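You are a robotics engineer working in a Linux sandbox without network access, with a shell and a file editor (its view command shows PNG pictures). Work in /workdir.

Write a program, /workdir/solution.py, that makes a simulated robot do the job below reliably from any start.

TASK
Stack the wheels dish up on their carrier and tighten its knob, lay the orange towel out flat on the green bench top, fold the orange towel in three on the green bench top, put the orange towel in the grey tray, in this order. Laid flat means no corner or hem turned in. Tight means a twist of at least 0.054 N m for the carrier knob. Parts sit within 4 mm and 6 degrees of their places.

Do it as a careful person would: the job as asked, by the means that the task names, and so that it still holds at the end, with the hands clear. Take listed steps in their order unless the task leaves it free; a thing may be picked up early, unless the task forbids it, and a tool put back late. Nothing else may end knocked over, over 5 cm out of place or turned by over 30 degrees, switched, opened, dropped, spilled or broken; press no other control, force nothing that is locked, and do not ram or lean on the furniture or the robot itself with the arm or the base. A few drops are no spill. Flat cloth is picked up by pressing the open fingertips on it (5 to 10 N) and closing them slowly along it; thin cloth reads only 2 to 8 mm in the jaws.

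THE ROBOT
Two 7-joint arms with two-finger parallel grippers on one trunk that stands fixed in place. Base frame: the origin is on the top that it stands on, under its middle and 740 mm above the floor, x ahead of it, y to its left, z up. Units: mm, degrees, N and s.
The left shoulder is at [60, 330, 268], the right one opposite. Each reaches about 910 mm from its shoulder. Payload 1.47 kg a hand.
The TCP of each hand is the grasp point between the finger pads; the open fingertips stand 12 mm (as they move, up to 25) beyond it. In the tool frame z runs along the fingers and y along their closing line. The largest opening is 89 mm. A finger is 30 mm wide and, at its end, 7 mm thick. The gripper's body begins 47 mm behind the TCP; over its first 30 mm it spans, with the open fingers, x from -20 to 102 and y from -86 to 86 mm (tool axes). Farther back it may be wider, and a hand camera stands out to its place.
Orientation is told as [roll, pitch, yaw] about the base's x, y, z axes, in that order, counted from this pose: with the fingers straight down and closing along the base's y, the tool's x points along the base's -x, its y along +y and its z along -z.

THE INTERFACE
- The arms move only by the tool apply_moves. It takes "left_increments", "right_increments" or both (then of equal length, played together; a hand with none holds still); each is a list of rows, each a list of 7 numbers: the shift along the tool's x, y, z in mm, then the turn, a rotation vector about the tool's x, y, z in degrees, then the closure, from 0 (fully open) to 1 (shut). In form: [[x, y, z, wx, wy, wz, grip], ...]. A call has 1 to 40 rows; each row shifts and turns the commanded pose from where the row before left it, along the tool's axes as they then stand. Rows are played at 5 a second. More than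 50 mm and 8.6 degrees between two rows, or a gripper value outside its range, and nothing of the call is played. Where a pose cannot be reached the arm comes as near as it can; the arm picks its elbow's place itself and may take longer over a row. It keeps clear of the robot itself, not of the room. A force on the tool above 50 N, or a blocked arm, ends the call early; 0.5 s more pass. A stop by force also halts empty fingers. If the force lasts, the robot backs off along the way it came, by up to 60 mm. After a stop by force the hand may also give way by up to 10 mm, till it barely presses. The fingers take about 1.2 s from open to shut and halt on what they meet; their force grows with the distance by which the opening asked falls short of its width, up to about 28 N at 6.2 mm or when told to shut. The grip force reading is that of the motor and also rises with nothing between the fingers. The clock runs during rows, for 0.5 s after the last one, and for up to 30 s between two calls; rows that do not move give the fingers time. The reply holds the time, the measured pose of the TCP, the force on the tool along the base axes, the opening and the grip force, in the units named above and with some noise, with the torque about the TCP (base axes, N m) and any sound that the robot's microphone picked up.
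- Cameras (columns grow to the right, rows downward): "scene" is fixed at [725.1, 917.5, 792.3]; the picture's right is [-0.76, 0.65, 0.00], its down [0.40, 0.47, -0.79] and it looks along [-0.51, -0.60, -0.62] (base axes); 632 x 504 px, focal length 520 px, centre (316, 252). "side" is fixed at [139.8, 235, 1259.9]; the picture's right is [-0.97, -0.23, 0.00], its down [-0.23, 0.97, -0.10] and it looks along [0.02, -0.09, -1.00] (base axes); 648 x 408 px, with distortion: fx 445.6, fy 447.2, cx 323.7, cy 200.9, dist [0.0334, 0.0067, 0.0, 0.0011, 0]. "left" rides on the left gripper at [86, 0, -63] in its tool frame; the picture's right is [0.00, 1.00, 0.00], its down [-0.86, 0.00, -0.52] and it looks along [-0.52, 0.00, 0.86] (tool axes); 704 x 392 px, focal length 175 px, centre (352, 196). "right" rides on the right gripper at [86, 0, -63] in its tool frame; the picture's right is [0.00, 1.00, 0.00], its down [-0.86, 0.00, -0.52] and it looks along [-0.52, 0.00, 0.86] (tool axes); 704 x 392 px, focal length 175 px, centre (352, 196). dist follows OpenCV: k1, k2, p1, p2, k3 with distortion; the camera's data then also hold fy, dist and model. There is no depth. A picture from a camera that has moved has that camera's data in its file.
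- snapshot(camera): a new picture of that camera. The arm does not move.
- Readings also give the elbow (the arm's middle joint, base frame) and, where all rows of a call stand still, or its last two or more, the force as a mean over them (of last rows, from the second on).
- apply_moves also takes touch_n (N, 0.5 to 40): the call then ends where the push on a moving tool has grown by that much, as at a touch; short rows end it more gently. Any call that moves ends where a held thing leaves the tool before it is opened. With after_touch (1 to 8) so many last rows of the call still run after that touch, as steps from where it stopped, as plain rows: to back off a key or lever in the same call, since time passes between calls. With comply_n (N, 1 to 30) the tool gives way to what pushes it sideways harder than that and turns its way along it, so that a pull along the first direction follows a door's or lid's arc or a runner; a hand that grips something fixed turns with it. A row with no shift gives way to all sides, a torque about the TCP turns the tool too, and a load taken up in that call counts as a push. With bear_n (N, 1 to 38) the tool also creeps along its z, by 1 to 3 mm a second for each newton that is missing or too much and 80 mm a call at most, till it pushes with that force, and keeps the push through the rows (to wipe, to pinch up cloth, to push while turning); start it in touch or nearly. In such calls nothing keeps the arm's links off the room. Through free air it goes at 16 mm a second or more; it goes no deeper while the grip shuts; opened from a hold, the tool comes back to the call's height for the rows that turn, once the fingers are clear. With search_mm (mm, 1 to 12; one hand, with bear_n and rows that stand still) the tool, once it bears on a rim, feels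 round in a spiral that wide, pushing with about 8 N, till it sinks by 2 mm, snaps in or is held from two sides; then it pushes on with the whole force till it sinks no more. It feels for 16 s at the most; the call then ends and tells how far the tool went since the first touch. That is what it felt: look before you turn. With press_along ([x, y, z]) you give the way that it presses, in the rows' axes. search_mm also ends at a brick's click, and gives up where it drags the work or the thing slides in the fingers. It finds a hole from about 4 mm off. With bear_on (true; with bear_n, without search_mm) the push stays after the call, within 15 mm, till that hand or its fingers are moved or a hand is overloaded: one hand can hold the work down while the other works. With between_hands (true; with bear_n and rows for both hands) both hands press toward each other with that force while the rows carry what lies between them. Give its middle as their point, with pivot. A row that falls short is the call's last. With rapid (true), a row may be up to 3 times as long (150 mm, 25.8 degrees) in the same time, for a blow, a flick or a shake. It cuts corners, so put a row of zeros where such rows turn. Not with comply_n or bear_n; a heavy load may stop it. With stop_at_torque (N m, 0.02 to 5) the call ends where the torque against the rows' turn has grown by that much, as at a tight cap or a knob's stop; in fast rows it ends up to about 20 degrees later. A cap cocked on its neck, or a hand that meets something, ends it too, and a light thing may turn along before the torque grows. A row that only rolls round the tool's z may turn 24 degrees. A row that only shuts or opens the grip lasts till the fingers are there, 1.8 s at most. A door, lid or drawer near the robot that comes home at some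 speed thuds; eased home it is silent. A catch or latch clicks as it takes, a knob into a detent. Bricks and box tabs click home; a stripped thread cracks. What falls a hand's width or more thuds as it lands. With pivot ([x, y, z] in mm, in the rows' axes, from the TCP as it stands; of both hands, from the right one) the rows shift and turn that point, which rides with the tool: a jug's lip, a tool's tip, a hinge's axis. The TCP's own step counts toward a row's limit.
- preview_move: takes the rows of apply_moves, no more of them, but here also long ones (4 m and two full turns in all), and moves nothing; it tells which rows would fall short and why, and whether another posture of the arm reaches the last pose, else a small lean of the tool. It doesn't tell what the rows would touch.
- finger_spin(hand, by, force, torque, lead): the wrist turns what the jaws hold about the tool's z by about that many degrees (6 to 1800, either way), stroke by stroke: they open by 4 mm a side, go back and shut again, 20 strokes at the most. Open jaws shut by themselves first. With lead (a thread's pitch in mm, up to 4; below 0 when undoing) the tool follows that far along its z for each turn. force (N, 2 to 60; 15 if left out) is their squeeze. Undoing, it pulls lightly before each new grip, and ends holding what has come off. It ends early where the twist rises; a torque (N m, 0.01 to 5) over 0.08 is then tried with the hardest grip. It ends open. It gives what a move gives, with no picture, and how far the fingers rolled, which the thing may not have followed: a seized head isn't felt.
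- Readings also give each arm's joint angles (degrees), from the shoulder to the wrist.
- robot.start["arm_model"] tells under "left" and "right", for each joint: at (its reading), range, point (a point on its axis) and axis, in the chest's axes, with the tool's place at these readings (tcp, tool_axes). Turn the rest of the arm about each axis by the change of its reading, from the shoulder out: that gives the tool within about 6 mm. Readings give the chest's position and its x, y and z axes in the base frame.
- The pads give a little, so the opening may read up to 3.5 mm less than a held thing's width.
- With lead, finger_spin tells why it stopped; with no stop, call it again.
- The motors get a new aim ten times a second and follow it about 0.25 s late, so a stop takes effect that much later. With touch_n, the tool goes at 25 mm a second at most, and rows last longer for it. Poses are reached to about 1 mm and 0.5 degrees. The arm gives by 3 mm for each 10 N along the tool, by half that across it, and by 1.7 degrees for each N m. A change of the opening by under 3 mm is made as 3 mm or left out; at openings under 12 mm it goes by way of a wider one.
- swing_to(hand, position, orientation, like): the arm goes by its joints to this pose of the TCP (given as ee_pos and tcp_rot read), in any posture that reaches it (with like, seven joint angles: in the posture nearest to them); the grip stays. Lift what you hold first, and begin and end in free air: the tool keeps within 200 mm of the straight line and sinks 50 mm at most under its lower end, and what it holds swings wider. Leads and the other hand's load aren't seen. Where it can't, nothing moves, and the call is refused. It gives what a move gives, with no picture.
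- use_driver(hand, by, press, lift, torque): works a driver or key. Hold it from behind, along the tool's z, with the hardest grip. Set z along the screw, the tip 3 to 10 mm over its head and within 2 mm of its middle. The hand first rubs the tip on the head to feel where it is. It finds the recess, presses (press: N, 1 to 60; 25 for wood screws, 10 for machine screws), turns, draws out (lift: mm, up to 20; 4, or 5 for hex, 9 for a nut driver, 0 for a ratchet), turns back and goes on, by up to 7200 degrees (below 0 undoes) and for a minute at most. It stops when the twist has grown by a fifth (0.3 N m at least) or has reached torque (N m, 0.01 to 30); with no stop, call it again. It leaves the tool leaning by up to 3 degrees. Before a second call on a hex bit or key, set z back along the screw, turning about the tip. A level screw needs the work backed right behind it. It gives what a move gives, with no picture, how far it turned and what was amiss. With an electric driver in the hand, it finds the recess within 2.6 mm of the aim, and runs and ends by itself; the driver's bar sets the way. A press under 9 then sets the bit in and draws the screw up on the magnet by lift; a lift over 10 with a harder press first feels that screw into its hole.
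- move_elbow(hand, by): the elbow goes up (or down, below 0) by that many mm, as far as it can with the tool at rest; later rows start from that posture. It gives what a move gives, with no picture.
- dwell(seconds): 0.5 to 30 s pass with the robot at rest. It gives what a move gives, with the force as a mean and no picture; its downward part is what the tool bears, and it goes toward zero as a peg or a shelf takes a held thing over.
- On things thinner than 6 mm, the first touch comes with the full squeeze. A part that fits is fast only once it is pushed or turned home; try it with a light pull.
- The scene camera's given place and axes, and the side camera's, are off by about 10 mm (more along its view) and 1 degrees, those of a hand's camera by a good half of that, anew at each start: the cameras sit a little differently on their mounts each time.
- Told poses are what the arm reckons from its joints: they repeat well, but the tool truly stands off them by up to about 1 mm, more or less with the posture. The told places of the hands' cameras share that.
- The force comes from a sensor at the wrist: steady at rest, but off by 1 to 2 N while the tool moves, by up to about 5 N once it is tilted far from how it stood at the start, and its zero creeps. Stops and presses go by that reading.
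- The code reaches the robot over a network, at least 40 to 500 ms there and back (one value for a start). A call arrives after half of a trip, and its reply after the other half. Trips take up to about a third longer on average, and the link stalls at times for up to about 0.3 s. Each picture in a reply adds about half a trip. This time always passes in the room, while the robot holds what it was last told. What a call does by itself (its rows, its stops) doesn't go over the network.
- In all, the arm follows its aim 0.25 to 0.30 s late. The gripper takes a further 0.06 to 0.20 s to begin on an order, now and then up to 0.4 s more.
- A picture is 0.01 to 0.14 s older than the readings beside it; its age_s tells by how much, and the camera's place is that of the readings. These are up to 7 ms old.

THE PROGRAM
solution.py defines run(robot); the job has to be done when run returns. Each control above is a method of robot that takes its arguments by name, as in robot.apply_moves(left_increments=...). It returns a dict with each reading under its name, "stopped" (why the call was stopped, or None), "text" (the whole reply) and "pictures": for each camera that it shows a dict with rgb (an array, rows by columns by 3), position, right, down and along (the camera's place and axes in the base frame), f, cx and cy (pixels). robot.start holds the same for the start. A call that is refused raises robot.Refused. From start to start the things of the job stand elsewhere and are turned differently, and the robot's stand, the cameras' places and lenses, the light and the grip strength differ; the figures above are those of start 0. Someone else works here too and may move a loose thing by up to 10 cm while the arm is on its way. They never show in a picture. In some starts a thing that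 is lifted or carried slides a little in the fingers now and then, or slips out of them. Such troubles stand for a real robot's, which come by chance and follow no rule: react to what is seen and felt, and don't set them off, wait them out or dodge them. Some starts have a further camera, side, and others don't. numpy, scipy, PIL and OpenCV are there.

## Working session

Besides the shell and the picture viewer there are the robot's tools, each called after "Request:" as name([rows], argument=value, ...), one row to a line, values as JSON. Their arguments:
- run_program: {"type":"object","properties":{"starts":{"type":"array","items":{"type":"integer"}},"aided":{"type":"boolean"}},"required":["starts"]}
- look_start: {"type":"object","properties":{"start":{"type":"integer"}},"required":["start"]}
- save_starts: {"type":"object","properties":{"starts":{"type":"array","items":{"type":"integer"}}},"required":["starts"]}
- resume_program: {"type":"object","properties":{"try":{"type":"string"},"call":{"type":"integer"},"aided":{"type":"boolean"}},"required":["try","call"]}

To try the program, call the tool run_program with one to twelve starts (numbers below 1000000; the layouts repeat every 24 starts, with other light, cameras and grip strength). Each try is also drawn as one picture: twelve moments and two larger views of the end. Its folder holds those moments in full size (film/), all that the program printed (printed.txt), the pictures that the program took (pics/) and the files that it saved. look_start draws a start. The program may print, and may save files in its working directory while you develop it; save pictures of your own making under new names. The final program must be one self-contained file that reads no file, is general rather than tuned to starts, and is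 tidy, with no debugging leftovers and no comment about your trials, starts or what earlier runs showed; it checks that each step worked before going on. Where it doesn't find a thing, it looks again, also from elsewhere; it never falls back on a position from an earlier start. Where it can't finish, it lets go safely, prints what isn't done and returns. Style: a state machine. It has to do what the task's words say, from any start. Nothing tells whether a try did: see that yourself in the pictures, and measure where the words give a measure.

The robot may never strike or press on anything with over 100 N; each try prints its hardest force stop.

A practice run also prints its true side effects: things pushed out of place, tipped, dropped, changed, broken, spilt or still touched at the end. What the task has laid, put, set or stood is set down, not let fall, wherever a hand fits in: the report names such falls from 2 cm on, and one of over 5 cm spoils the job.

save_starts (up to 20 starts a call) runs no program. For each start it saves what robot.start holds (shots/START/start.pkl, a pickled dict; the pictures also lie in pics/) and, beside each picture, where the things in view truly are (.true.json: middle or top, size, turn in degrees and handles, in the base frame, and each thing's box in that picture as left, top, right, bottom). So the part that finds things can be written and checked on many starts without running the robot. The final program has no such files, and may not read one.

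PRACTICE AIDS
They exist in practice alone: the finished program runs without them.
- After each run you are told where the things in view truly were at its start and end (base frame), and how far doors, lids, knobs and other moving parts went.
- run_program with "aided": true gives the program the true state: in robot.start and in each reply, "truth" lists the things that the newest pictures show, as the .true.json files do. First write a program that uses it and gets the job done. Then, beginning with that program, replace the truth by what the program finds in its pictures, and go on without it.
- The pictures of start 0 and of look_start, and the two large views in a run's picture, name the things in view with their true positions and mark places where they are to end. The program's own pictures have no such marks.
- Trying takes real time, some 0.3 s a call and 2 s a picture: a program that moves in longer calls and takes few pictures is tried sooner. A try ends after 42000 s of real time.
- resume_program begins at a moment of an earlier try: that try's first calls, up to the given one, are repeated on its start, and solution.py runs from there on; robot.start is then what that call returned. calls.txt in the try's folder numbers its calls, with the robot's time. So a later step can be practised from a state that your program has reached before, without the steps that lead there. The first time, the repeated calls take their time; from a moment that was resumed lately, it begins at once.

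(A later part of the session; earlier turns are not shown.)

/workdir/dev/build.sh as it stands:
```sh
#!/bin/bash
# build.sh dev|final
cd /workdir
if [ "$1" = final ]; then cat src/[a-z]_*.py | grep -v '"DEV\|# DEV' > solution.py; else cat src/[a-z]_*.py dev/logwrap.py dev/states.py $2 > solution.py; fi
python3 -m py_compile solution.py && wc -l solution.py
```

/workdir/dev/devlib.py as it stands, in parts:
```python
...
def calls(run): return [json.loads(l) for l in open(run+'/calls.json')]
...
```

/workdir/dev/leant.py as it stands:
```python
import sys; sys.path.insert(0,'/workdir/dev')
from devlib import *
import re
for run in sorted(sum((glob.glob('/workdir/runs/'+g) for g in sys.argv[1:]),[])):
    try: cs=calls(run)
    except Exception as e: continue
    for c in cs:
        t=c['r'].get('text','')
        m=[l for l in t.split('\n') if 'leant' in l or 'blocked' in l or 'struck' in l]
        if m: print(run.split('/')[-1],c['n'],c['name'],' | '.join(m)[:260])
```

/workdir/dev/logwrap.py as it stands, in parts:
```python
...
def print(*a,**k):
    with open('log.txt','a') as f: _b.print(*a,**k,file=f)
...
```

```bash
cd /workdir; for s in 240 242 243 245 246 248 249 250 253 256 244 251; do echo "$s: $(grep -v '^DEV' runs/034_start$s/log.txt | cut -c1-110 | sort | uniq -c | tr '\n' '|' | cut -c1-500)"; done; python3 dev/leant.py '034*'; python3 dev/rs.py 034_start244 | cut -c1-1300
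```

```text
240:       1 The job is done.|
242:       1 THREAD_WHEEL: the wheel slipped out|      1 The job is done.|
243:       1 The job is done.|
245:       1 BRING_OVER_ROD: stopped in row 10 (left hand): the held thing left the tool; the commanded pose is now the mea|      1 SCOOP_TOWEL: a layer of the towel slipped out|      1 The job is done.|
246:       1 The job is done.|
248:       1 The job is done.|
249:       1 The job is done.|
250:       1 The job is done.|
253:       1 LAY_TOWEL: there is no room for the elbow|      1 The job is done.|
256:       1 LIFT_TOWEL: the towel slipped out|      2 LIFT_TOWEL: there is no clear way for the arm|      1 The job is done.|
244:       1 BRING_OVER_ROD: stopped in row 14 (left hand): the held thing left the tool; the commanded pose is now the mea|      1 BRING_OVER_ROD: stopped in row 6 (left hand): the held thing left the tool; the commanded pose is now the meas|      1 Not done: stack the wheels, tighten the knob, lay the towel out flat, fold the towel in three, put the towel i|      1 SET_ASIDE: stopped in row 18 (right hand): the held thing left the tool; the commanded pose is now the measure|
251:       1 The job is done.|
SURVEY#0 CHECK_CARRIER#24 PICK_PART#26 BRING_OVER_ROD#33 FREE_HANDS#34 SURVEY#37 CHECK_CARRIER#48 PICK_PART#50 PICK_PART#52 PICK_PART#54 BRING_OVER_ROD#61 THREAD_WHEEL#64 SET_ASIDE#72 CHECK_CARRIER#76 PICK_PART#80 BRING_OVER_ROD#88 THREAD_WHEEL#94 SET_ASIDE#102 CHECK_CARRIER#106 PICK_PART#112 BRING_OVER_ROD#120 THREAD_WHEEL#127 SET_ASIDE#138 CHECK_CARRIER#142 PICK_PART#144 BRING_OVER_ROD#151 THREAD_WHEEL#154 SET_ASIDE#162 CHECK_CARRIER#166 PICK_PART#168 BRING_OVER_ROD#175 THREAD_WHEEL#178 SET_ASIDE#186 CHECK_CARRIER#190 PICK_PART#192 BRING_OVER_ROD#199 FREE_HANDS#200 SURVEY#203 CHECK_CARRIER#212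 PICK_PART#214 SET_ASIDE#225 CHECK_CARRIER#229 PICK_PART#231 BRING_OVER_ROD#240 THREAD_WHEEL#244 SET_ASIDE#254 CHECK_CARRIER#258 PICK_PART#260 TURN_OVER#262 CHECK_CARRIER#280 PICK_PART#282 BRING_OVER_ROD#289 SET_ASIDE#291 CHECK_CARRIER#295 PICK_PART#297 BRING_OVER_ROD#304 THREAD_WHEEL#307 SET_ASIDE#315 CHECK_CARRIER#319 PICK_PART#321 BRING_OVER_ROD#328 THREAD_WHEEL#333 SET_ASIDE#341 CHECK_CARRIER#345 PICK_PART#347 BRING_OVER_ROD#354 THREAD_WHEEL#357 SET_ASIDE#365 FREE_HANDS#366 SURVEY#369 CHECK_CARRIER#376 PICK_PART#378 BRING_OVER_ROD#385 THREAD_WHEEL#388 SET_ASIDE#398 CHECK_CARRIER#402 PICK_PART#404 BRING_OVER_ROD#412 THREAD_WHEEL#416 SET_ASIDE#424 CHECK_CARRIER#428 PICK_PART#430 BRING_OV
```

View /workdir/runs/034_start244/film.png

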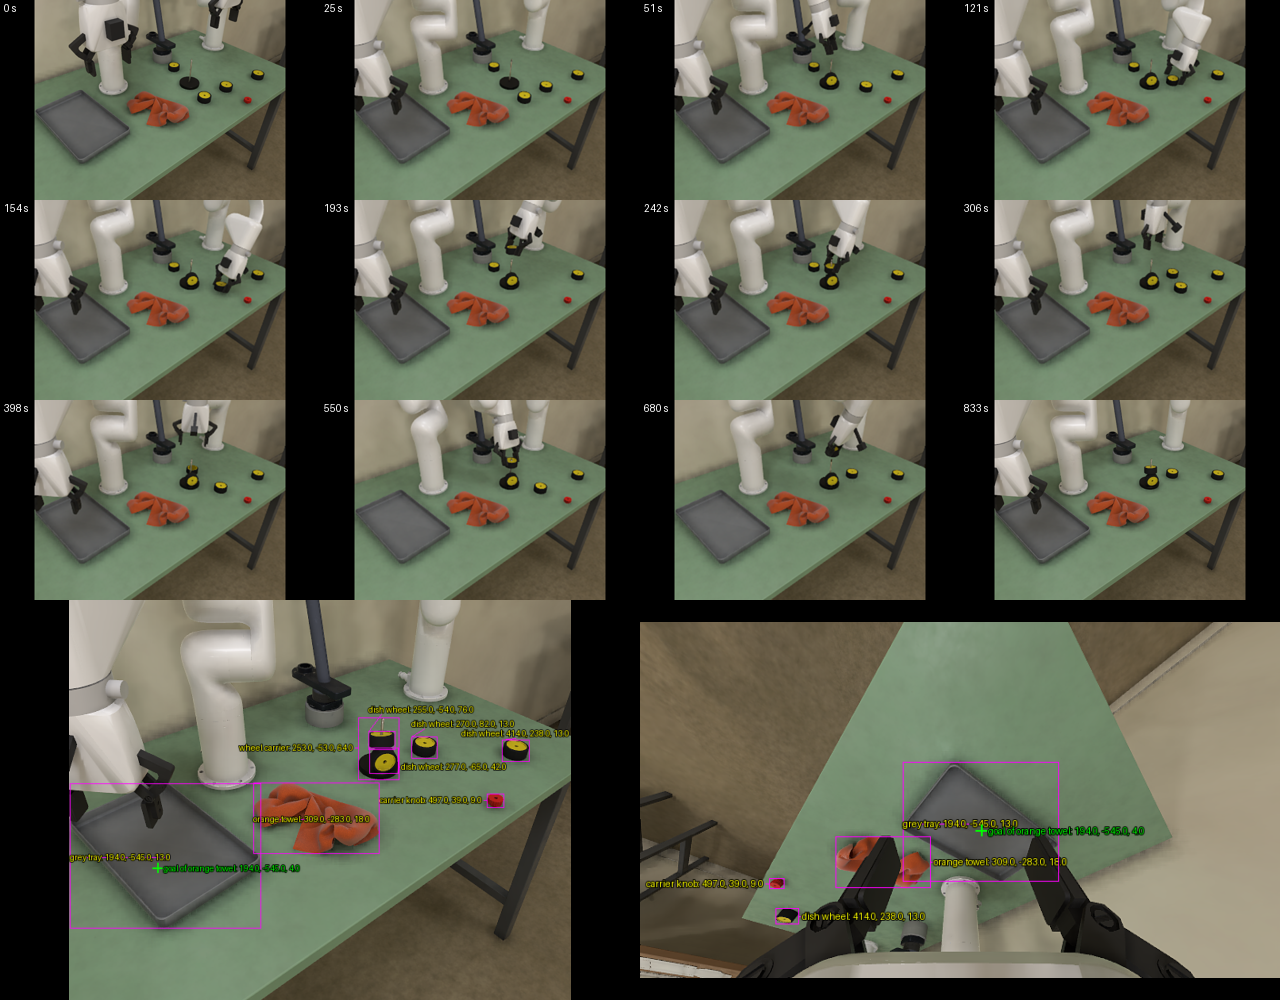

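```bash
cd /workdir; cat src/b_vision.py | sed -n 1,345p
```

```text
# ------------------------------------------------------------------------------------ vision

BENCH_TINT = np.array([0.83, 1.0, 0.78], np.float32)  # red, green and blue, under neutral light


def balanced(image):
    """The image without its camera's colour cast, going by the green bench top."""
    pixels = image[::3, ::3].reshape(-1, 3)
    tints = pixels[pixels[:, 1] > 50.0] / pixels[pixels[:, 1] > 50.0, 1:2]
    bench = tints[(np.abs(tints[:, 0] * tints[:, 2] - 0.62) < 0.16) & (tints[:, 0] < 1.08)]
    return image * BENCH_TINT / np.median(bench, axis=0) if len(bench) > 600 else image


class View:
    """A picture with its camera, corrected by `mount` (shift and rotation vector, camera axes)."""

    def __init__(self, picture, mount=np.zeros(6)):
        self.picture = picture
        self.position, self.axes = mounted(*told_place(picture), mount)
        self.focal = np.array([picture["f"], picture.get("fy", picture["f"])])
        self.middle = np.array([picture["cx"], picture["cy"]]) - 0.5
        image = cv2.GaussianBlur(np.asarray(picture["rgb"], np.float32), (0, 0), 0.7)
        self.red, self.green, self.blue = cv2.split(balanced(image))

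    def project(self, points):
        local = (points - self.position) @ self.axes
        return self.middle + self.focal * local[..., :2] / np.maximum(local[..., 2:], 1.0)

    def on_plane(self, pixels, z):
        """Where the rays through these pixels meet the level z, in plan."""
        flat = (np.asarray(pixels, float) - self.middle) / self.focal
        rays = flat @ self.axes[:, :2].T + self.axes[:, 2]
        return self.position[:2] + rays[..., :2] * (z - self.position[2]) / np.minimum(rays[..., 2:], -1e-3)

    def sample(self, image, points, outside=np.nan):
        pixels = np.clip(self.project(points), -1e4, 1e4).astype(np.float32)
        grid = pixels.reshape(pixels.shape[0], -1, 2)
        values = cv2.remap(np.asarray(image, np.float32), grid, None, cv2.INTER_LINEAR, borderValue=outside)
        return values.reshape(pixels.shape[:-1])

    def shows(self, points):
        """Whether the points lie within the picture and clear of the hand's own fingers."""
        column, row = np.moveaxis(self.project(points), -1, 0)
        aside, below = np.abs(column - self.middle[0]) / self.focal[0], (row - self.middle[1]) / self.focal[1]
        inside = (np.minimum(column, row) > 2) & (column < self.red.shape[1] - 3) & (row < self.red.shape[0] - 3)
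        return inside & ((below < 0.24) | (aside > 0.45 + below))

    def is_above(self, points):
        """Whether the camera looks down on the points steeply enough to place them well."""
        return length(points[..., :2] - self.position[:2]) < 1.7 * self.position[2]

    def greenness(self):
        return np.clip(np.minimum(2 * self.green - self.red - self.blue, 5 * (self.green - self.red)), 0, None)

    def warmth(self):
        return (self.red - self.green - 0.6 * np.maximum(self.green - self.blue, 0)) / (self.red + 15)

    def bench_mask(self):
        return (self.greenness() > 0.17 * self.green + 2) & (self.blue > 0.55 * self.green) & (self.green > 35)

    def hub_mask(self):
        return (self.blue < 0.72 * self.green - 8) & (self.green > 0.8 * self.red) & (self.green < 1.1 * self.red)

    def knob_mask(self):
        return (self.warmth() > 0.28) & (self.green - self.blue < 0.16 * (self.red - self.blue))

    def dark_mask(self):
        return ~self.bench_mask() & ~self.towel_mask() & (self.green < 135)

    def towel_mask(self):
        return self.warmth() > 0.15


def told_place(picture):
    axes = np.column_stack([picture["right"], picture["down"], picture["along"]])
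    return np.array(picture["position"], float), axes


def mounted(position, axes, mount):
    return position + axes @ mount[:3], axes @ Rotation.from_rotvec(mount[3:], degrees=True).as_matrix()


def blobs(mask, least):
    """The pixels (column, row) of each patch of the mask, the largest first."""
    _, labels, stats, _ = cv2.connectedComponentsWithStats(mask.astype(np.uint8))
    sizes = stats[1:, cv2.CC_STAT_AREA]
    return [np.argwhere(labels == index + 1)[:, ::-1] for index in np.argsort(-sizes)[:20] if sizes[index] >= least]


def level_grid(low, high, cell, z):
    x, y = np.meshgrid(np.arange(low[0], high[0], cell), np.arange(low[1], high[1], cell))
    return np.stack([x, y, np.full_like(x, z)], -1)


Fit = namedtuple("Fit", "centre angle grown share")


def round_rim(radius):
    normals = compass(np.arange(0.0, 360.0, 4.0))
    return radius * normals, normals


def oblong_rim(long_side, short_side):
    points, normals = [], []
    for angle in (0.0, 90.0, 180.0, 270.0):
        for t in np.linspace(-0.85, 0.85, 22):
            points.append((compass(angle) + t * compass(angle + 90)) * [long_side / 2, short_side / 2])
            normals.append(compass(angle))
    return np.array(points), np.array(normals)


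def fit_prism(view, feature, rim, heights, centre, angle=0.0, reach=8.0):
    """Fit the silhouette of an upright prism to where `feature` falls off most steeply outward."""
    centre, grown, share = np.array(centre[:2], float), 0.0, 0.0
    for span in (reach, reach / 2, 0.0):
        arms, normals = turned(rim[0], angle), turned(rim[1], angle)
        facing = ((view.position[:2] - centre - arms) * normals).sum(1) > 0
        points = np.column_stack([centre + arms, np.where(facing, *heights)])
        outward = np.column_stack([normals, np.zeros(len(normals))])
        per_mm = np.maximum(length(view.project(points + outward) - view.project(points)), 0.1)
        offsets = np.maximum(span, 2.5 / per_mm)[:, None] * np.linspace(-1, 1, 41)
        profile = view.sample(feature, points[:, None] + offsets[..., None] * outward[:, None])
        fall = np.nan_to_num(profile[:, :-4] - profile[:, 4:]).clip(0)
        steepest = fall.argmax(1)
        near = np.abs(offsets[:, 2:-2] - offsets[np.arange(len(fall)), steepest + 2][:, None]) * per_mm[:, None] < 2.0
        mass = (fall - 0.5 * fall.max(1, keepdims=True)).clip(0) * near + 1e-9
        found = (mass * offsets[:, 2:-2]).sum(1) / mass.sum(1)
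        slope = fall.max(1) / ((offsets[:, 4] - offsets[:, 0]) * per_mm)
        clear = slope > max(0.3 * np.percentile(slope, 75), 2.5)
        if clear.sum() < 12:
            return Fit(centre, angle, grown, 0.0)
        lever = np.radians(arms[:, 0] * normals[:, 1] - arms[:, 1] * normals[:, 0])
        terms = np.column_stack([normals, lever, np.ones(len(normals))])
        change, scale = np.zeros(4), np.maximum(0.5, 0.6 / per_mm)
        for softness in (8.0, 4.0, 2.0, 1.0, 1.0, 1.0):
            weights = clear / scale ** 2 / (1 + ((found - terms @ change) / (softness * scale)) ** 2) ** 2
            prior = np.diag([1e-6, 1e-6, 1e-6, 0.02 * weights.sum() + 1e-6])
            change = np.linalg.solve(terms.T * weights @ terms + prior, terms.T * weights @ found)
        centre, angle, grown = centre + change[:2], angle + change[2], change[3]
        share = np.mean(clear & (np.abs(found - terms @ change) < 1.6 * scale))
    return Fit(centre, angle, grown, share)


def fit_hub(view, centre, z=HUB_HEIGHT):
    return fit_prism(view, view.red + view.green - 1.5 * view.blue, round_rim(HUB_RADIUS), (z, z), centre, reach=6.0)


def fit_knob(view, centre, z=0.0):
    heights = (z + KNOB_NECK, z + KNOB_HEIGHT)
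    return fit_prism(view, view.red - view.green, round_rim(KNOB_RADIUS), heights, centre, reach=6.0)


def fit_foot(view, centre):
    return fit_prism(view, -view.green - 2 * view.greenness(), round_rim(FOOT_RADIUS), (0.0, FOOT_HEIGHT), centre)


class Bench:
    """The outline of the green top, as far as the views show it."""

    def __init__(self, views):
        below = []
        for view in views:
            for patch in blobs(view.bench_mask(), 1500):
                points = view.on_plane(patch, 0.0)
                below.append(points[view.is_above(points)])
        if sum(map(len, below)) < 1500:
            raise Setback("the bench top is not in view")
        points = np.concatenate(below).astype(np.float32)
        hull = cv2.convexHull(points)
        self.corners, self.area = hull[:, 0].astype(float), cv2.contourArea(hull)
        self.inward = turned(unit(np.roll(self.corners, -1, 0) - self.corners), 90.0)
        self.low, self.high = self.corners.min(0), self.corners.max(0)

    def margin(self, points):
        """How far inside the outline the points lie."""
        return (points[..., :2] @ self.inward.T - (self.corners * self.inward).sum(1)).min(-1)


def ring_share(view, mask, centre, radius, z):
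    """How much of a level circle the mask covers."""
    ring = centre + round_rim(radius)[0]
    return view.sample(mask, np.column_stack([ring, np.full(len(ring), z)]), 0.0).mean()


def find_hubs(view, bench, z=HUB_HEIGHT):
    """Fits of the yellow hubs at this level."""
    fits = []
    for patch in blobs(view.hub_mask(), 25):
        points = view.on_plane(patch, z)
        centre = (points.min(0) + points.max(0)) / 2
        if bench.margin(centre) > -10 and 28 < np.ptp(points, axis=0).max() < 65:
            fit = fit_hub(view, centre, z)
            if fit.share > 0.6 and -2.5 < fit.grown < 3.4 and all(length(fit.centre - f.centre) > 30 for f in fits):
                fits.append(fit)
    return fits


def patch_middle(mask, near):
    """The pixel in the middle of the mask's patch around the given pixel; NaN where there is none."""
    whole = cv2.morphologyEx(mask.astype(np.uint8), cv2.MORPH_OPEN, np.ones((2, 2)))
    moments = [cv2.moments(cv2.convexHull(patch.astype(np.float32))) for patch in blobs(whole, 150)]
    middles = [np.array([m["m10"], m["m01"]]) / m["m00"] for m in moments if m["m00"] > 0]
    return next((middle for middle in middles if length(middle - near) < 25.0), np.full(2, np.nan))


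def find_knobs(view, bench):
    fits = []
    for patch in blobs(view.knob_mask(), 15):
        points = view.on_plane(patch, KNOB_HEIGHT - 4.0)
        if bench.margin(points.mean(0)) > -10 and 18 < np.ptp(points, axis=0).max() < 75:
            fit = fit_knob(view, points.mean(0))
            red = ring_share(view, view.knob_mask(), fit.centre, 8.0, KNOB_HEIGHT - 4.0)
            on_hub = ring_share(view, view.hub_mask(), fit.centre, 24.0, KNOB_HEIGHT)
            if fit.share > 0.45 and -4.5 < fit.grown < 2.5 and red > 0.7 and on_hub < 0.3:
                fits.append(fit)
    return fits


def wheel_topple(view, centre):
    """By how many quarter turns a wheel is off dish up: the dish is bright, its hollow back is shaded."""
    yellow = view.red + view.green - 2 * view.blue
    rim = max(ring_share(view, yellow, centre, radius, HUB_HEIGHT) for radius in (20.0, 21.0, 22.0, 23.0))
    return 0 if ring_share(view, yellow, centre, 15.0, HUB_HEIGHT) > 0.83 * rim else 2


def knob_topple(view, centre):
    """By how many quarter turns the knob is off upright, going by where its bore lies in a slanting view."""
    places = level_grid(centre - 10.0, centre + 10.1, 0.5, KNOB_HEIGHT)
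    red = view.sample(view.red, places, 0.0)
    around = cv2.morphologyEx(red, cv2.MORPH_CLOSE, cv2.getStructuringElement(cv2.MORPH_ELLIPSE, (19, 19)))
    light = cv2.GaussianBlur(red / (around + 1.0), (0, 0), 2.0)
    beyond, beside = turned(places.reshape(-1, 3)[light.argmin(), :2] - centre, -bearing(centre - view.position[:2]))
    print("DEV bore", np.round([beyond, beside], 1), light.min().round(2))
    if light.min() > 0.7 or abs(beside) > 2.0 or not -3.0 < beyond < 4.5:
        return 1
    return 2 if beyond > 0.7 else 0


def is_foot(view, fit, least_share):
    green = ring_share(view, view.bench_mask(), fit.centre, FOOT_RADIUS - 9.0, FOOT_HEIGHT / 2)
    return fit.share > least_share and -3.5 < fit.grown < 1.5 and green < 0.17 and view.shows(at_height(fit.centre, 0.0))


def count_stack(view, carrier):
    """How many wheels are on the carrier, by the level at which a hub fits over its foot."""
    misfits = [4.0]
    for count in range(1, WHEEL_COUNT + 1):
        fit = fit_hub(view, carrier, hub_level(count))
        seen = fit.share > 0.45 and ring_share(view, view.hub_mask(), fit.centre, 19.0, hub_level(count)) > 0.4
        misfits.append(0.5 * length(fit.centre - carrier) + abs(fit.grown) if seen else math.inf)
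    return int(np.argmin(misfits))


def hangs_askew(view, carrier, count):
    """Whether a hub shows about where the top one of so many belongs, but not as a level circle."""
    fit = fit_hub(view, carrier, hub_level(count))
    is_there = ring_share(view, view.hub_mask(), carrier, 12.0, hub_level(count) + 5.0) > 0.6
    print("DEV hub", round(fit.share, 2), round(fit.grown, 1), length(fit.centre - carrier).round(1), is_there)
    return is_there and (fit.share < 0.7 or fit.grown > 0.0 and fit.grown + length(fit.centre - carrier) > 3.2)


def hub_level(count):
    """Height of the top hub when so many wheels are on the carrier."""
    return FOOT_HEIGHT + (count - 1) * WHEEL_HEIGHT + HUB_HEIGHT


def shape_match(evidence, shape, cell):
    """At each cell of a plan, the mean evidence within the shape less that just around it."""
    reach = cell * math.ceil((length(np.array(shape.half)) + shape.radius + 22.0) / cell)
    gap = shape.gap(level_grid((-reach, -reach), (reach + 1, reach + 1), cell, 0.0))
    inside, around = gap < 0, (gap >= 0) & (gap < 22.0)
    return cv2.filter2D(evidence, -1, inside / inside.sum() - around / around.sum(), borderType=cv2.BORDER_CONSTANT)


def find_carriers(view, bench):
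    """Fits of the carrier's dark round foot, bare or under its wheels."""
    cell = 3.0
    grid = level_grid(bench.low, bench.high, cell, 0.0)
    dark = view.dark_mask()
    covered = np.minimum(view.sample(dark, grid, 0.0), view.sample(dark, grid + [0, 0, FOOT_HEIGHT], 0.0))
    match = shape_match(covered * (bench.margin(grid) > 0), Block((0, 0), FOOT_RADIUS - 2.0, 0.0), cell)
    places = list(grid[(match == cv2.dilate(match, np.ones((15, 15)))) & (match > 0.55) & view.shows(grid)][:12])
    places += [fit.centre for count in range(WHEEL_COUNT) for fit in find_hubs(view, bench, hub_level(count + 1))]
    fits = [fit_foot(view, place) for place in places
            if min(block.gap(place) for block in TRUNK + PEDESTALS) > FOOT_RADIUS - 10]
    return [fit for fit in fits if is_foot(view, fit, 0.57)]


def find_towels(view, bench):
    fits = []
    for patch in blobs(view.towel_mask(), 300):
        points = view.on_plane(patch, 10.0)
        points = points[bench.margin(points) > 0]
        if len(points) > len(patch) / 2 and cv2.contourArea(cv2.convexHull(points.astype(np.float32))) > 6000.0:
            fits.append(Fit(points.mean(0), 0.0, 0.0, min(len(points) / 8000.0, 1.0)))
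    return fits


def tray_outline(tray):
    return Block(tray.centre, 0.0, TRAY_HEIGHT, (TRAY_LENGTH / 2, TRAY_WIDTH / 2), tray.angle)


def tray_walls(tray):
    sides = ((TRAY_LENGTH, TRAY_WIDTH), (TRAY_WIDTH, TRAY_LENGTH)) * 2
    return [Block(tray.centre + compass(tray.angle + 90.0 * index) * (across / 2 - 2.5), 3.0, TRAY_HEIGHT,
                  (2.5, along / 2), tray.angle + 90.0 * index) for index, (across, along) in enumerate(sides)]


def find_trays(view, bench):
    cell = 6.0
    grid = level_grid(bench.low, bench.high, cell, TRAY_HEIGHT - 5)
    grey = ~view.bench_mask() & (view.green > 40) & (np.abs(view.red - view.blue) < 0.3 * view.green)
    evidence = view.sample(grey + 0.6 * view.towel_mask() - view.bench_mask(), grid, 0.0) * (bench.margin(grid) > 0)
    best = (-math.inf, None, None)
    for angle in np.arange(-90.0, 90.0, 4.0):
        match = shape_match(evidence, tray_outline(Fit((0, 0), angle, 0.0, 0.0)), cell)
        if match.max() > best[0]:
            best = (match.max(), grid.reshape(-1, 3)[match.argmax()], angle)
    fit = fit_prism(view, -150 * view.greenness() / (view.green + 20), oblong_rim(TRAY_LENGTH, TRAY_WIDTH),
                    (0.0, TRAY_HEIGHT), best[1], best[2], reach=20.0)
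    return [fit] if best[0] > 1.1 and fit.share > 0.5 and abs(fit.grown) < 8.0 else []


Corner = namedtuple("Corner", "point inward angle arms merit index")
Tip = namedtuple("Tip", "point way bluntness")
Oblong = namedtuple("Oblong", "centre angle length width")


def oblong_corners(oblong, inset=0.0):
    """Far left, far right, near left and near right corner, looking along the oblong's angle."""
    half = np.array([oblong.length, oblong.width]) / 2 - inset
    return oblong.centre + turned(np.array([(1, 1), (1, -1), (-1, 1), (-1, -1)]) * half, oblong.angle)


class Outline:
    """The towel's outline in plan, counterclockwise, as one view shows it."""

    STEP = 2.0

    def __init__(self, view, near, z=2.0):
        grid = level_grid(near - 330.0, near + 330.0, 1.0, z)
        mask = (view.sample(view.warmth(), grid, -1.0) > 0.12).astype(np.uint8)
        loops = cv2.findContours(mask, cv2.RETR_EXTERNAL, cv2.CHAIN_APPROX_NONE)[0]
```

```bash
cd /workdir; python3 dev/show.py 034_start244 30 76 lt | cut -c1-330; cat dev/sn.py
```

```text
30 t=44 apply_ left=5 touch_n=4.0 |l [367.2 -90.2 29.7] [-0 -22 22] w88.8 F[0.0 0.2 -0.9] Tz0.0 g0  
31 t=46 apply_ left=1 |l [367.3 -90.2 29.9] [-0 -22 22] w55.2 F[-0.2 0.4 -0.7] Tz-0.01 g23  
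32 snap camera=left [('carrier', '[255 -54 64]', 0, 163.0), ('h wheel', '[375 -87 13]', 0, 176.0), ('h wheel', '[414 238 13]', 0, 67.0), ('h wheel', '[114 -20 13]', 0, 115.0), ('h wheel', '[382 45 13]', 0, 124.0), ('er knob', '[497 39 9]', 0, 114.0)] 
33 t=47 apply_ left=3 |l [366.7 -90.0 79.6] [-0 -22 22] w55.2 F[-0.2 0.4 -1.1] Tz-0.02 g23  
34 t=51 apply_ left=14 |l [246.2 -56.5 181.8] [0 -22 22] w36.0 F[0.1 0.0 -0.5] Tz0.02 g1 stopped in row 14 (left hand): the held thing left the tool; the comma 
35 t=52 dwell seconds=1.0 |l [246.3 -56.5 181.7] [0 -22 22] w0.0 F[-0.2 0.0 -0.6] Tz0.01 g14  
36 t=54 apply_ left=2 |l [246.3 -56.5 181.7] [0 -22 22] w24.0 F[-0.2 0.1 -0.6] Tz0.0 g0  
37 t=55 apply_ right=2  
38 t=72 apply_ left=40 touch_n=12.0 |l [402.0 269.9 266.9] [-8 1 174] w88.8 F[-0.1 -0.1 -0.1] Tz0.01 g0  
39 t=81 apply_ left=26 touch_n=12.0 |l [330.6 449.8 319.3] [0 0 -90] w88.8 F[-0.3 -0.5 -0.3] Tz0.0 g0  
40 t=99 apply_ right=40 touch_n=12.0  
41 t=105 apply_ right=12 touch_n=12.0  
42 t=106 move_e hand=right by=250 |l [330.7 449.7 319.3] [-0 0 -90] w88.8 F[-0.4 -0.5 -0.2] Tz0.0 g0  right hand out of reach, approached as far as the arm can: row 1
43 t=107 apply_ right=2 touch_n=12.0  
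44 snap camera=left [('carrier', '[255 -54 64]', 0, 163.0), ('h wheel', '[273 -66 42]', 90, -120.0), ('h wheel', '[414 238 13]', 0, 67.0), ('h wheel', '[114 -20 13]', 0, 115.0), ('h wheel', '[382 45 13]', 0, 124.0), ('er knob', '[497 39 9]', 0, 114.0)] 
45 snap camera=right [('carrier', '[255 -54 64]', 0, 163.0), ('h wheel', '[273 -66 42]', 90, -120.0), ('h wheel', '[414 238 13]', 0, 67.0), ('h wheel', '[114 -20 13]', 0, 115.0), ('h wheel', '[382 45 13]', 0, 124.0), ('er knob', '[497 39 9]', 0, 114.0)] 
46 t=110 apply_ left=8 right=8 rapid=True |l [329.7 119.2 319.7] [0 0 -90] w88.8 F[-0.3 -0.3 0.0] Tz0.0 g0  
47 snap camera=left [('carrier', '[255 -54 64]', 0, 163.0), ('h wheel', '[273 -66 42]', 90, -120.0), ('h wheel', '[414 238 13]', 0, 67.0), ('h wheel', '[114 -20 13]', 0, 115.0), ('h wheel', '[382 45 13]', 0, 124.0), ('er knob', '[497 39 9]', 0, 114.0)] 
48 snap camera=right [('carrier', '[255 -54 64]', 0, 163.0), ('h wheel', '[273 -66 42]', 90, -120.0), ('h wheel', '[414 238 13]', 0, 67.0), ('h wheel', '[114 -20 13]', 0, 115.0), ('h wheel', '[382 45 13]', 0, 124.0), ('er knob', '[497 39 9]', 0, 114.0)] 
49 t=113 apply_ right=6 left=6 rapid=True |l [254.4 -54.6 205.0] [-0 -0 -101] w88.8 F[-0.1 -0.2 -0.3] Tz0.0 g0  
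50 snap camera=left [('carrier', '[255 -54 64]', 0, 163.0), ('h wheel', '[273 -66 42]', 90, -120.0), ('h wheel', '[414 238 13]', 0, 67.0), ('h wheel', '[114 -20 13]', 0, 115.0), ('h wheel', '[382 45 13]', 0, 124.0), ('er knob', '[497 39 9]', 0, 114.0)] 
51 t=115 apply_ left=5 rapid=True |l [382.3 52.5 71.4] [0 -22 -101] w88.8 F[-0.4 -0.2 0.1] Tz0.01 g0  
52 snap camera=left [('carrier', '[255 -54 64]', 0, 163.0), ('h wheel', '[273 -66 42]', 90, -120.0), ('h wheel', '[414 238 13]', 0, 67.0), ('h wheel', '[114 -20 13]', 0, 115.0), ('h wheel', '[322 38 13]', 0, 122.0), ('er knob', '[497 39 9]', 0, 114.0)] 
53 t=117 apply_ left=3 rapid=True |l [322.0 44.0 71.4] [0 -22 -101] w88.8 F[-0.5 -0.3 0.2] Tz0.03 g0  
54 snap camera=left [('carrier', '[255 -54 64]', 0, 163.0), ('h wheel', '[273 -66 42]', 90, -120.0), ('h wheel', '[414 238 13]', 0, 67.0), ('h wheel', '[114 -20 13]', 0, 115.0), ('h wheel', '[312 37 13]', 0, 122.0), ('er knob', '[497 39 9]', 0, 114.0)] 
55 t=118 apply_ left=2 rapid=True |l [312.9 43.6 71.2] [0 -22 -101] w88.8 F[-0.4 -0.2 -0.2] Tz0.02 g0  
56 snap camera=left [('carrier', '[255 -54 64]', 0, 163.0), ('h wheel', '[273 -66 42]', 90, -120.0), ('h wheel', '[414 238 13]', 0, 67.0), ('h wheel', '[114 -20 13]', 0, 115.0), ('h wheel', '[312 37 13]', 0, 122.0), ('er knob', '[497 39 9]', 0, 114.0)] 
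57 t=119 apply_ left=2 |l [312.5 43.7 53.6] [0 -22 -101] w88.8 F[-0.3 0.2 0.1] Tz0.02 g0  
58 t=121 apply_ left=5 touch_n=4.0 |l [312.2 43.1 29.9] [0 -22 -101] w88.8 F[-0.4 -0.3 -0.2] Tz0.03 g0  
59 t=123 apply_ left=1 |l [312.5 43.2 30.0] [0 -22 -101] w56.3 F[-0.5 -0.5 0.1] Tz0.03 g23  
60 snap camera=left [('carrier', '[255 -54 64]', 0, 163.0), ('h wheel', '[273 -66 42]', 90, -120.0), ('h wheel', '[414 238 13]', 0, 67.0), ('h wheel', '[114 -20 13]', 0, 115.0), ('h wheel', '[312 37 13]', 0, 122.0), ('er knob', '[497 39 9]', 0, 114.0)] 
61 t=124 apply_ left=3 |l [312.7 43.7 80.0] [0 -22 -101] w56.3 F[-0.5 -0.1 -0.2] Tz0.02 g22  
62 t=129 apply_ left=20 |l [255.4 -45.6 181.1] [0 -22 -101] w56.3 F[-0.6 -0.2 -0.4] Tz0.03 g23  
63 snap camera=left [('carrier', '[255 -54 64]', 0, 163.0), ('h wheel', '[273 -66 42]', 90, -120.0), ('h wheel', '[414 238 13]', 0, 67.0), ('h wheel', '[114 -20 13]', 0, 115.0), ('h wheel', '[254 -52 164]', 0, 122.0), ('er knob', '[497 39 9]', 0, 114.0)] 
64 t=130 apply_ left=2 |l [255.9 -45.1 161.3] [0 -22 -101] w56.3 F[-0.5 -0.1 -0.3] Tz0.03 g23  
65 t=133 apply_ left=12 touch_n=4.0 |l [256.0 -45.8 125.9] [0 -22 -101] w56.3 F[0.0 -0.2 -0.2] Tz0.01 g23  
66 t=135 apply_ left=16 touch_n=10.0 |l [256.1 -46.8 99.8] [0 -22 -101] w56.3 F[-0.4 -0.1 -0.2] Tz0.01 g23 stopped in row 8 (left hand): the force on the tool changed by as much 
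67 t=136 apply_ left=11 touch_n=14.0 |l [256.4 -47.1 97.9] [0 -22 -101] w56.8 F[-0.4 -0.9 -0.4] Tz0.03 g23 stopped in row 3 (left hand): the force on the tool changed by as much 
68 t=138 apply_ left=10 touch_n=18.0 |l [256.6 -47.3 95.1] [0 -22 -101] w57.3 F[0.0 -0.4 0.2] Tz0.01 g23 stopped in row 3 (left hand): the force on the tool changed by as much 
69 t=139 apply_ left=10 touch_n=22.0 |l [257.3 -49.5 88.6] [1 -22 -101] w58.9 F[-3.2 2.1 3.7] Tz0.01 g23 stopped in row 5 (left hand): the force on the tool changed by as much 
70 t=141 apply_ left=29 touch_n=4.0 |l [257.3 -49.4 88.7] [1 -22 -101] w58.9 F[-1.7 0.8 1.4] Tz0.02 g23 stopped in row 3 (left hand): the force on the tool changed by as much 
71 t=141 apply_ left=1 |l [257.3 -49.8 89.8] [1 -22 -101] w58.9 F[-2.4 1.2 -1.3] Tz0.02 g23  
72 t=144 apply_ left=10 |l [257.6 -48.5 180.3] [1 -22 -101] w58.9 F[-0.3 -0.2 -0.4] Tz0.01 g23  
73 t=149 apply_ left=22 |l [370.9 28.2 73.6] [-0 -22 -101] w57.6 F[-0.2 -0.1 0.0] Tz0.02 g23  
74 t=151 apply_ left=7 touch_n=6.0 |l [371.3 27.8 41.0] [0 -22 -101] w57.6 F[-0.3 0.0 0.2] Tz0.02 g23  
75 t=154 apply_ left=10 touch_n=3.0 |l [371.0 27.5 25.8] [0 -22 -101] w57.6 F[-0.8 -0.2 0.1] Tz0.04 g23 stopped in row 9 (left hand): the force on the tool changed by as much 
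76 t=156 apply_ left=4 |l [371.8 28.3 85.6] [0 -22 -101] w78.4 F[0.0 0.1 -0.1] Tz0.0 g0  
"""sn.py RUN_startS:call ... : those snapshots side by side (tmp/b.png)"""
import sys; sys.path.insert(0,'/workdir/dev')
from devlib import *
ims=[]
for a in sys.argv[1:]:
    run,n=a.split(':'); f,cam,last,tr,n=[x for x in shots('/workdir/runs/'+run) if x[4]>=int(n)][0]
    im=cv2.imread(f); cv2.putText(im,f'{run} #{n} {cam}',(4,14),0,.5,(255,255,255)); ims.append(im); print(f)
cv2.imwrite('/workdir/tmp/b.png',grid(ims,2))
```

```bash
cd /workdir; cat > dev/falls.py <<'EOF'
import sys; sys.path.insert(0,'/workdir/dev')
from devlib import *
seen=set(); nruns=0; carries=0
for run in sorted(glob.glob('/workdir/runs/0*')):
    try: cs=calls(run)
    except Exception: continue
    if not cs or cs[0]['r'].get('clock',0)>5 or len(cs)<100: continue
    nruns+=1
    for i,c in enumerate(cs):
        st=c['r'].get('stopped') or ''
        if 'left the tool' not in st: continue
        h='left' if 'left hand' in st else 'right'; w=[x['r'][h+'_gripper_width'] for x in cs[:i] if 'left_ee_pos' in x['r']][-1]
        if w<15: continue
        tr=next((x['r']['truth'] for x in cs[i:] if x['name']=='snapshot' and x['r'].get('truth')),None); p=np.array(c['r'][h+'_ee_pos'])
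        key=(run.split('start')[1],c['n'])
        if key in seen: continue
        seen.add(key); o=''
        if tr:
            car=[t for t in tr if t['name']=='wheel carrier']
            ts=[t for t in tr if ('wheel' in t['name'] and 'carrier' not in t['name'] if w>40 else 'knob' in t['name']) and 'centre' in t]
            ts=[t for t in ts if not(car and np.linalg.norm(np.array(t['centre'][:2])-car[0]['centre'][:2])<4 and t.get('tilt',0)<5)] or ts
            if ts:
                t=min(ts,key=lambda t:np.linalg.norm(np.array(t['centre'][:2])-p[:2])); o='-> %s tilt %s, %.0f from hand, %s from rod'%(np.round(t['centre']),t.get('tilt'),np.linalg.norm(np.array(t['centre'][:2])-p[:2]),car and round(np.linalg.norm(np.array(t['centre'][:2])-car[0]['centre'][:2])))
        print(run[-12:],c['n'],'wheel' if w>40 else 'knob','z%.0f'%p[2],st[8:15],o)
print(nruns)
EOF
python3 dev/falls.py
```

```text
/005_start16 42 wheel z204 in row  -> [392. 238.  13.] tilt 0, 27 from hand, 168 from rod
s/005_start3 218 wheel z86 in row  -> [375.  43.  13.] tilt 0, 2 from hand, 241 from rod
s/005_start3 330 wheel z181 in row  -> [291.  98.  13.] tilt 0, 104 from hand, 158 from rod
s/005_start8 253 wheel z153 in row  -> [464. 199.  13.] tilt 180, 48 from hand, 106 from rod
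s/008_start7 52 wheel z110 in row  -> [303. 232.  13.] tilt 180, 65 from hand, 125 from rod
s/008_start7 107 wheel z131 in row  -> [174.  41.  13.] tilt 0, 75 from hand, 341 from rod
s/008_start9 105 wheel z75 in row  -> [131.   6.  13.] tilt 0, 88 from hand, 396 from rod
016_start100 34 wheel z141 in row  -> [357. -52.  13.] tilt 180, 140 from hand, 102 from rod
016_start114 35 wheel z80 in row  -> [415. 467.  13.] tilt 0, 5 from hand, 231 from rod
016_start114 66 wheel z158 in row  -> [427. 347.  13.] tilt 0, 81 from hand, 182 from rod
016_start114 86 wheel z119 in row  -> [528. 308.  13.] tilt 180, 17 from hand, 278 from rod
s/016_start9 121 knob z73 in row  -> [374. 126.   9.] tilt 180, 79 from hand, 216 from rod
017_start101 104 knob z76 in row  -> [457. 247.   9.] tilt 0, 24 from hand, 166 from rod
017_start113 39 wheel z208 in row  -> [331. 341.  13.] tilt 0, 48 from hand, 167 from rod
017_start115 69 wheel z133 in row  -> [324. 371.  13.] tilt 180, 143 from hand, 316 from rod
s/017_start7 123 knob z130 in row  -> [442. 118.   9.] tilt 0, 43 from hand, 162 from rod
/017_start98 91 wheel z134 in row  -> [415. 226.  13.] tilt 180, 21 from hand, 273 from rod
/017_start98 118 wheel z180 in row  -> [441.  45.  13.] tilt 180, 86 from hand, 105 from rod
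019_start100 101 wheel z132 in row  -> [114. -20.  13.] tilt 0, 138 from hand, 145 from rod
019_start100 214 knob z73 in row  -> [223. 278.  15.] tilt 90, 297 from hand, 334 from rod
019_start114 36 wheel z58 in row  -> [421. 461.  13.] tilt 0, 4 from hand, 231 from rod
019_start115 110 wheel z139 in row  -> [414. 299.  13.] tilt 0, 90 from hand, 280 from rod
/019_start96 114 wheel z82 in row  -> [444. 479.  13.] tilt 0, 2 from hand, 237 from rod
/019_start99 114 wheel z148 in row  -> [346.  40.  13.] tilt 180, 119 from hand, 213 from rod
/019_start99 199 wheel z206 in row  -> [ 648.  259. -727.] tilt 0, 291 from hand, 544 from rod
020_start104 55 wheel z143 in row  -> [380.  67.  13.] tilt 0, 49 from hand, 202 from rod
020_start114 173 knob z210 in row  -> [100. 254.   9.] tilt 0, 136 from hand, 156 from rod
020_start115 37 wheel z132 in row  -> [464.  59.  13.] tilt 0, 86 from hand, 193 from rod
031_start196 51 wheel z140 in row  -> [411. -32.  13.] tilt 0, 60 from hand, 158 from rod
031_start199 70 wheel z128 in row  -> [320.  75.  13.] tilt 0, 41 from hand, 319 from rod
031_start199 134 knob z136 in row  -> [393. 115.   9.] tilt 180, 105 from hand, 256 from rod
031_start201 132 knob z124 in row  -> [388.  53.   9.] tilt 180, 83 from hand, 290 from rod
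031_start203 51 wheel z146 in row  -> [ 299. -110.   13.] tilt 0, 38 from hand, 232 from rod
033_start209 59 wheel z163 in row  -> [372. 300.  13.] tilt 0, 59 from hand, 164 from rod
033_start209 112 wheel z147 in row  -> [388. 368.  13.] tilt 0, 46 from hand, 223 from rod
033_start209 157 wheel z151 in row  -> [324. 449.  13.] tilt 180, 66 from hand, 263 from rod
033_start227 95 wheel z146 in row  -> [ 354. -140.   13.] tilt 0, 90 from hand, 278 from rod
034_start244 34 wheel z182 in row  -> [273. -66.  42.] tilt 90, 28 from hand, 22 from rod
034_start244 200 wheel z155 in row  -> [189.  30.  13.] tilt 180, 61 from hand, 106 from rod
034_start244 366 wheel z77 in row  -> [401.  64.  13.] tilt 0, 59 from hand, 188 from rod
034_start245 106 wheel z168 in row  -> [336. 349.  13.] tilt 0, 59 from hand, 104 from rod
034_start256 245 knob z25 in row  -> [272. 118. 126.] tilt 0, 344 from hand, 0 from rod
139
```

```bash
cd /workdir; python3 dev/sn.py 034_start244:47 034_start244:48 034_start244:50 034_start244:63 034_start244:44 034_start244:45
```

```text
/workdir/runs/034_start244/pics/059_left.png
/workdir/runs/034_start244/pics/060_right.png
/workdir/runs/034_start244/pics/063_left.png
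/workdir/runs/034_start244/pics/078_left.png
/workdir/runs/034_start244/pics/056_left.png
/workdir/runs/034_start244/pics/057_right.png
```

View /workdir/tmp/b.png

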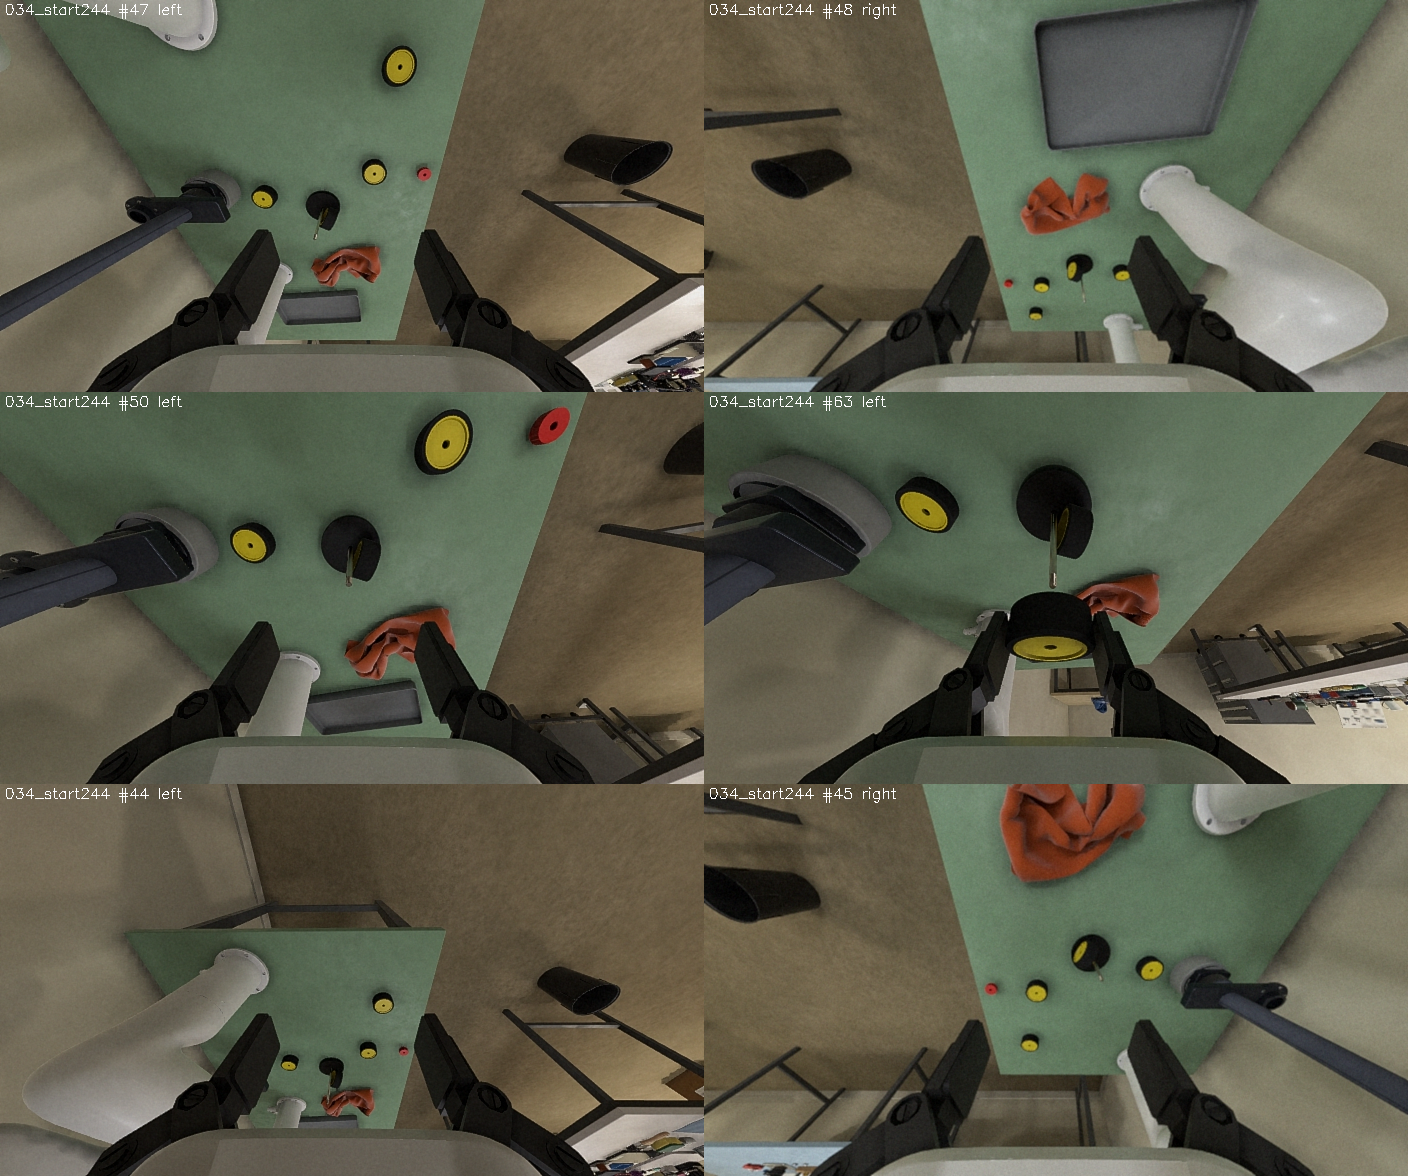

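```bash
cd /workdir; python3 dev/tale.py 034 240 242 243 245 246 248 249 250 253 256 251 2>&1 | cut -c1-420; python3 - <<'EOF'
import sys; sys.path.insert(0,'/workdir/dev')
from devlib import *
for c in calls('/workdir/runs/034_start246'):
    s=c['r'].get('stopped') or ''
    if 'above' in s or 'exceed' in s or ' 50' in s or 'too' in s and 'tool' not in s: print(c['n'],s)
    if 'stops so far: 1' in c['r'].get('text',''): print(c['n'],s); break
EOF
```

```text
240 @254.8 34 |#151 s290 76 |#170 s217 92 (47) d45 94 (29) d40 95 (23) |#233 TURN s210 90 (28) d45 91 (24) |#281 TURN s285 88 (26) |#307 s283 89 (28) |#332 s218 96 (12) d45 99 (-1) FOLD#361 32 259x117 SC#372 w7.2 w7.2 STOW#384 260x123 33 {The job is done.}
242 {THREAD_WHEEL: the wheel slipped out} @316.4 36 |#160 s209 96 (3) d45 97 (-1) FOLD#207 33 263x120 SC#220 w5.9 w5.1 32 260x119 SC#235 w10.5 31 258x120 SC#246 w11.3 30 258x121 SC#257 w7.4 w7.0 STOW#266 269x122 32 {The job is done.}
243 @246.3 41 |#150 s185 80 |#165 s225 97 (0) d45 98 (-3) FOLD#198 33 260x119 SC#211 w5.9 w4.8 32 259x120 SC#225 w4.8 30 253x121 SC#238 w5.9 w5.5 STOW#248 268x127 34 {The job is done.}
245 {BRING_OVER_ROD: stopped in row 10 (left hand): the held thing left the} @371.1 37 |#197 s182 87 (25) d45 93 (22) |#239 s226 95 (11) d45 98 (-2) FOLD#273 33 259x120 SC#285 w6.0 w4.8 32 257x119 SC#300 w9.2 30 256x118 SC#314 w6.0 w6.0 {SCOOP_TOWEL: a layer of the towel slipped out} 18 149x139 |#343 miss 19 |#355 miss 18 |#368 one s0 19 |#385 s117 32 |#411 s198 84 |#424 s227 94 (12) d45 97 (-4) FOLD#474 33 260x119 S
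246 @245.9 39 |#145 s222 97 (2) d40 98 (0) d45 98 (-1) FOLD#211 33 259x118 SC#223 w7.7 w7.7 STOW#236 260x129 33 {The job is done.}
248 @280.9 43 |#150 s178 88 (43) d45 91 (42) |#191 s235 96 (14) d45 98 (0) FOLD#232 32 259x119 SC#244 w7.1 w6.8 STOW#255 260x125 33 {The job is done.}
249 @287.8 38 |#167 s195 90 (25) d45 93 (23) |#199 s238 95 (10) d45 97 (-2) FOLD#233 35 273x125 SC#246 w10.8 34 272x127 SC#259 w5.1 33 267x123 SC#272 w6.9 w6.3 STOW#282 276x129 35 {The job is done.}
250 @265.2 37 |#145 s211 97 (1) d45 98 (-3) FOLD#197 32 263x119 SC#209 w6.3 w6.3 STOW#219 266x129 33 {The job is done.}
253 @233.6 33 |#148 s159 63 |#172 s200 87 (23) d45 90 (21) |#220 s230 {LAY_TOWEL: there is no room for the elbow} REGAIN s230 97 (7) d45 99 (2) d25 99 (1) FOLD#300 33 260x119 SC#313 w9.9 31 260x120 SC#325 w7.5 w7.1 STOW#333 268x143 36 {The job is done.}
256 @278.9 37 |#161 s212 90 |#173 s320 95 (2) |#194 {LIFT_TOWEL: there is no clear way for the arm} 95 (2) |#204 {LIFT_TOWEL: there is no clear way for the arm} 95 (2) |#213 one s0 66 |#225 65 |#238 {LIFT_TOWEL: the towel slipped out} REGAIN s0 55 |#255 one s0 58 |#266 one s0 61 |#278 one s0 54 |#291 one s0 61 |#302 s267 70 |#323 s256 70 |#345 s310 82 |#364 s217 95 (11) d45 96 (3) d40 98 (-3) FOLD#415 32 260x120 SC#4
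251 @254.4 42 |#160 s183 94 (17) d30 97 (7) d30 96 (7) d45 97 (-1) FOLD#255 33 262x122 SC#270 w8.5 w7.1 STOW#283 264x151 39 {The job is done.}
180 stopped in row 1 (left hand): the force on the tool passed its limit at 59 N (the readings are from after the stop); the commanded pose is now the measured one
```

```bash
cd /workdir; python3 dev/traypics.py 034 | cut -c1-200
```

```text
(no output)
```

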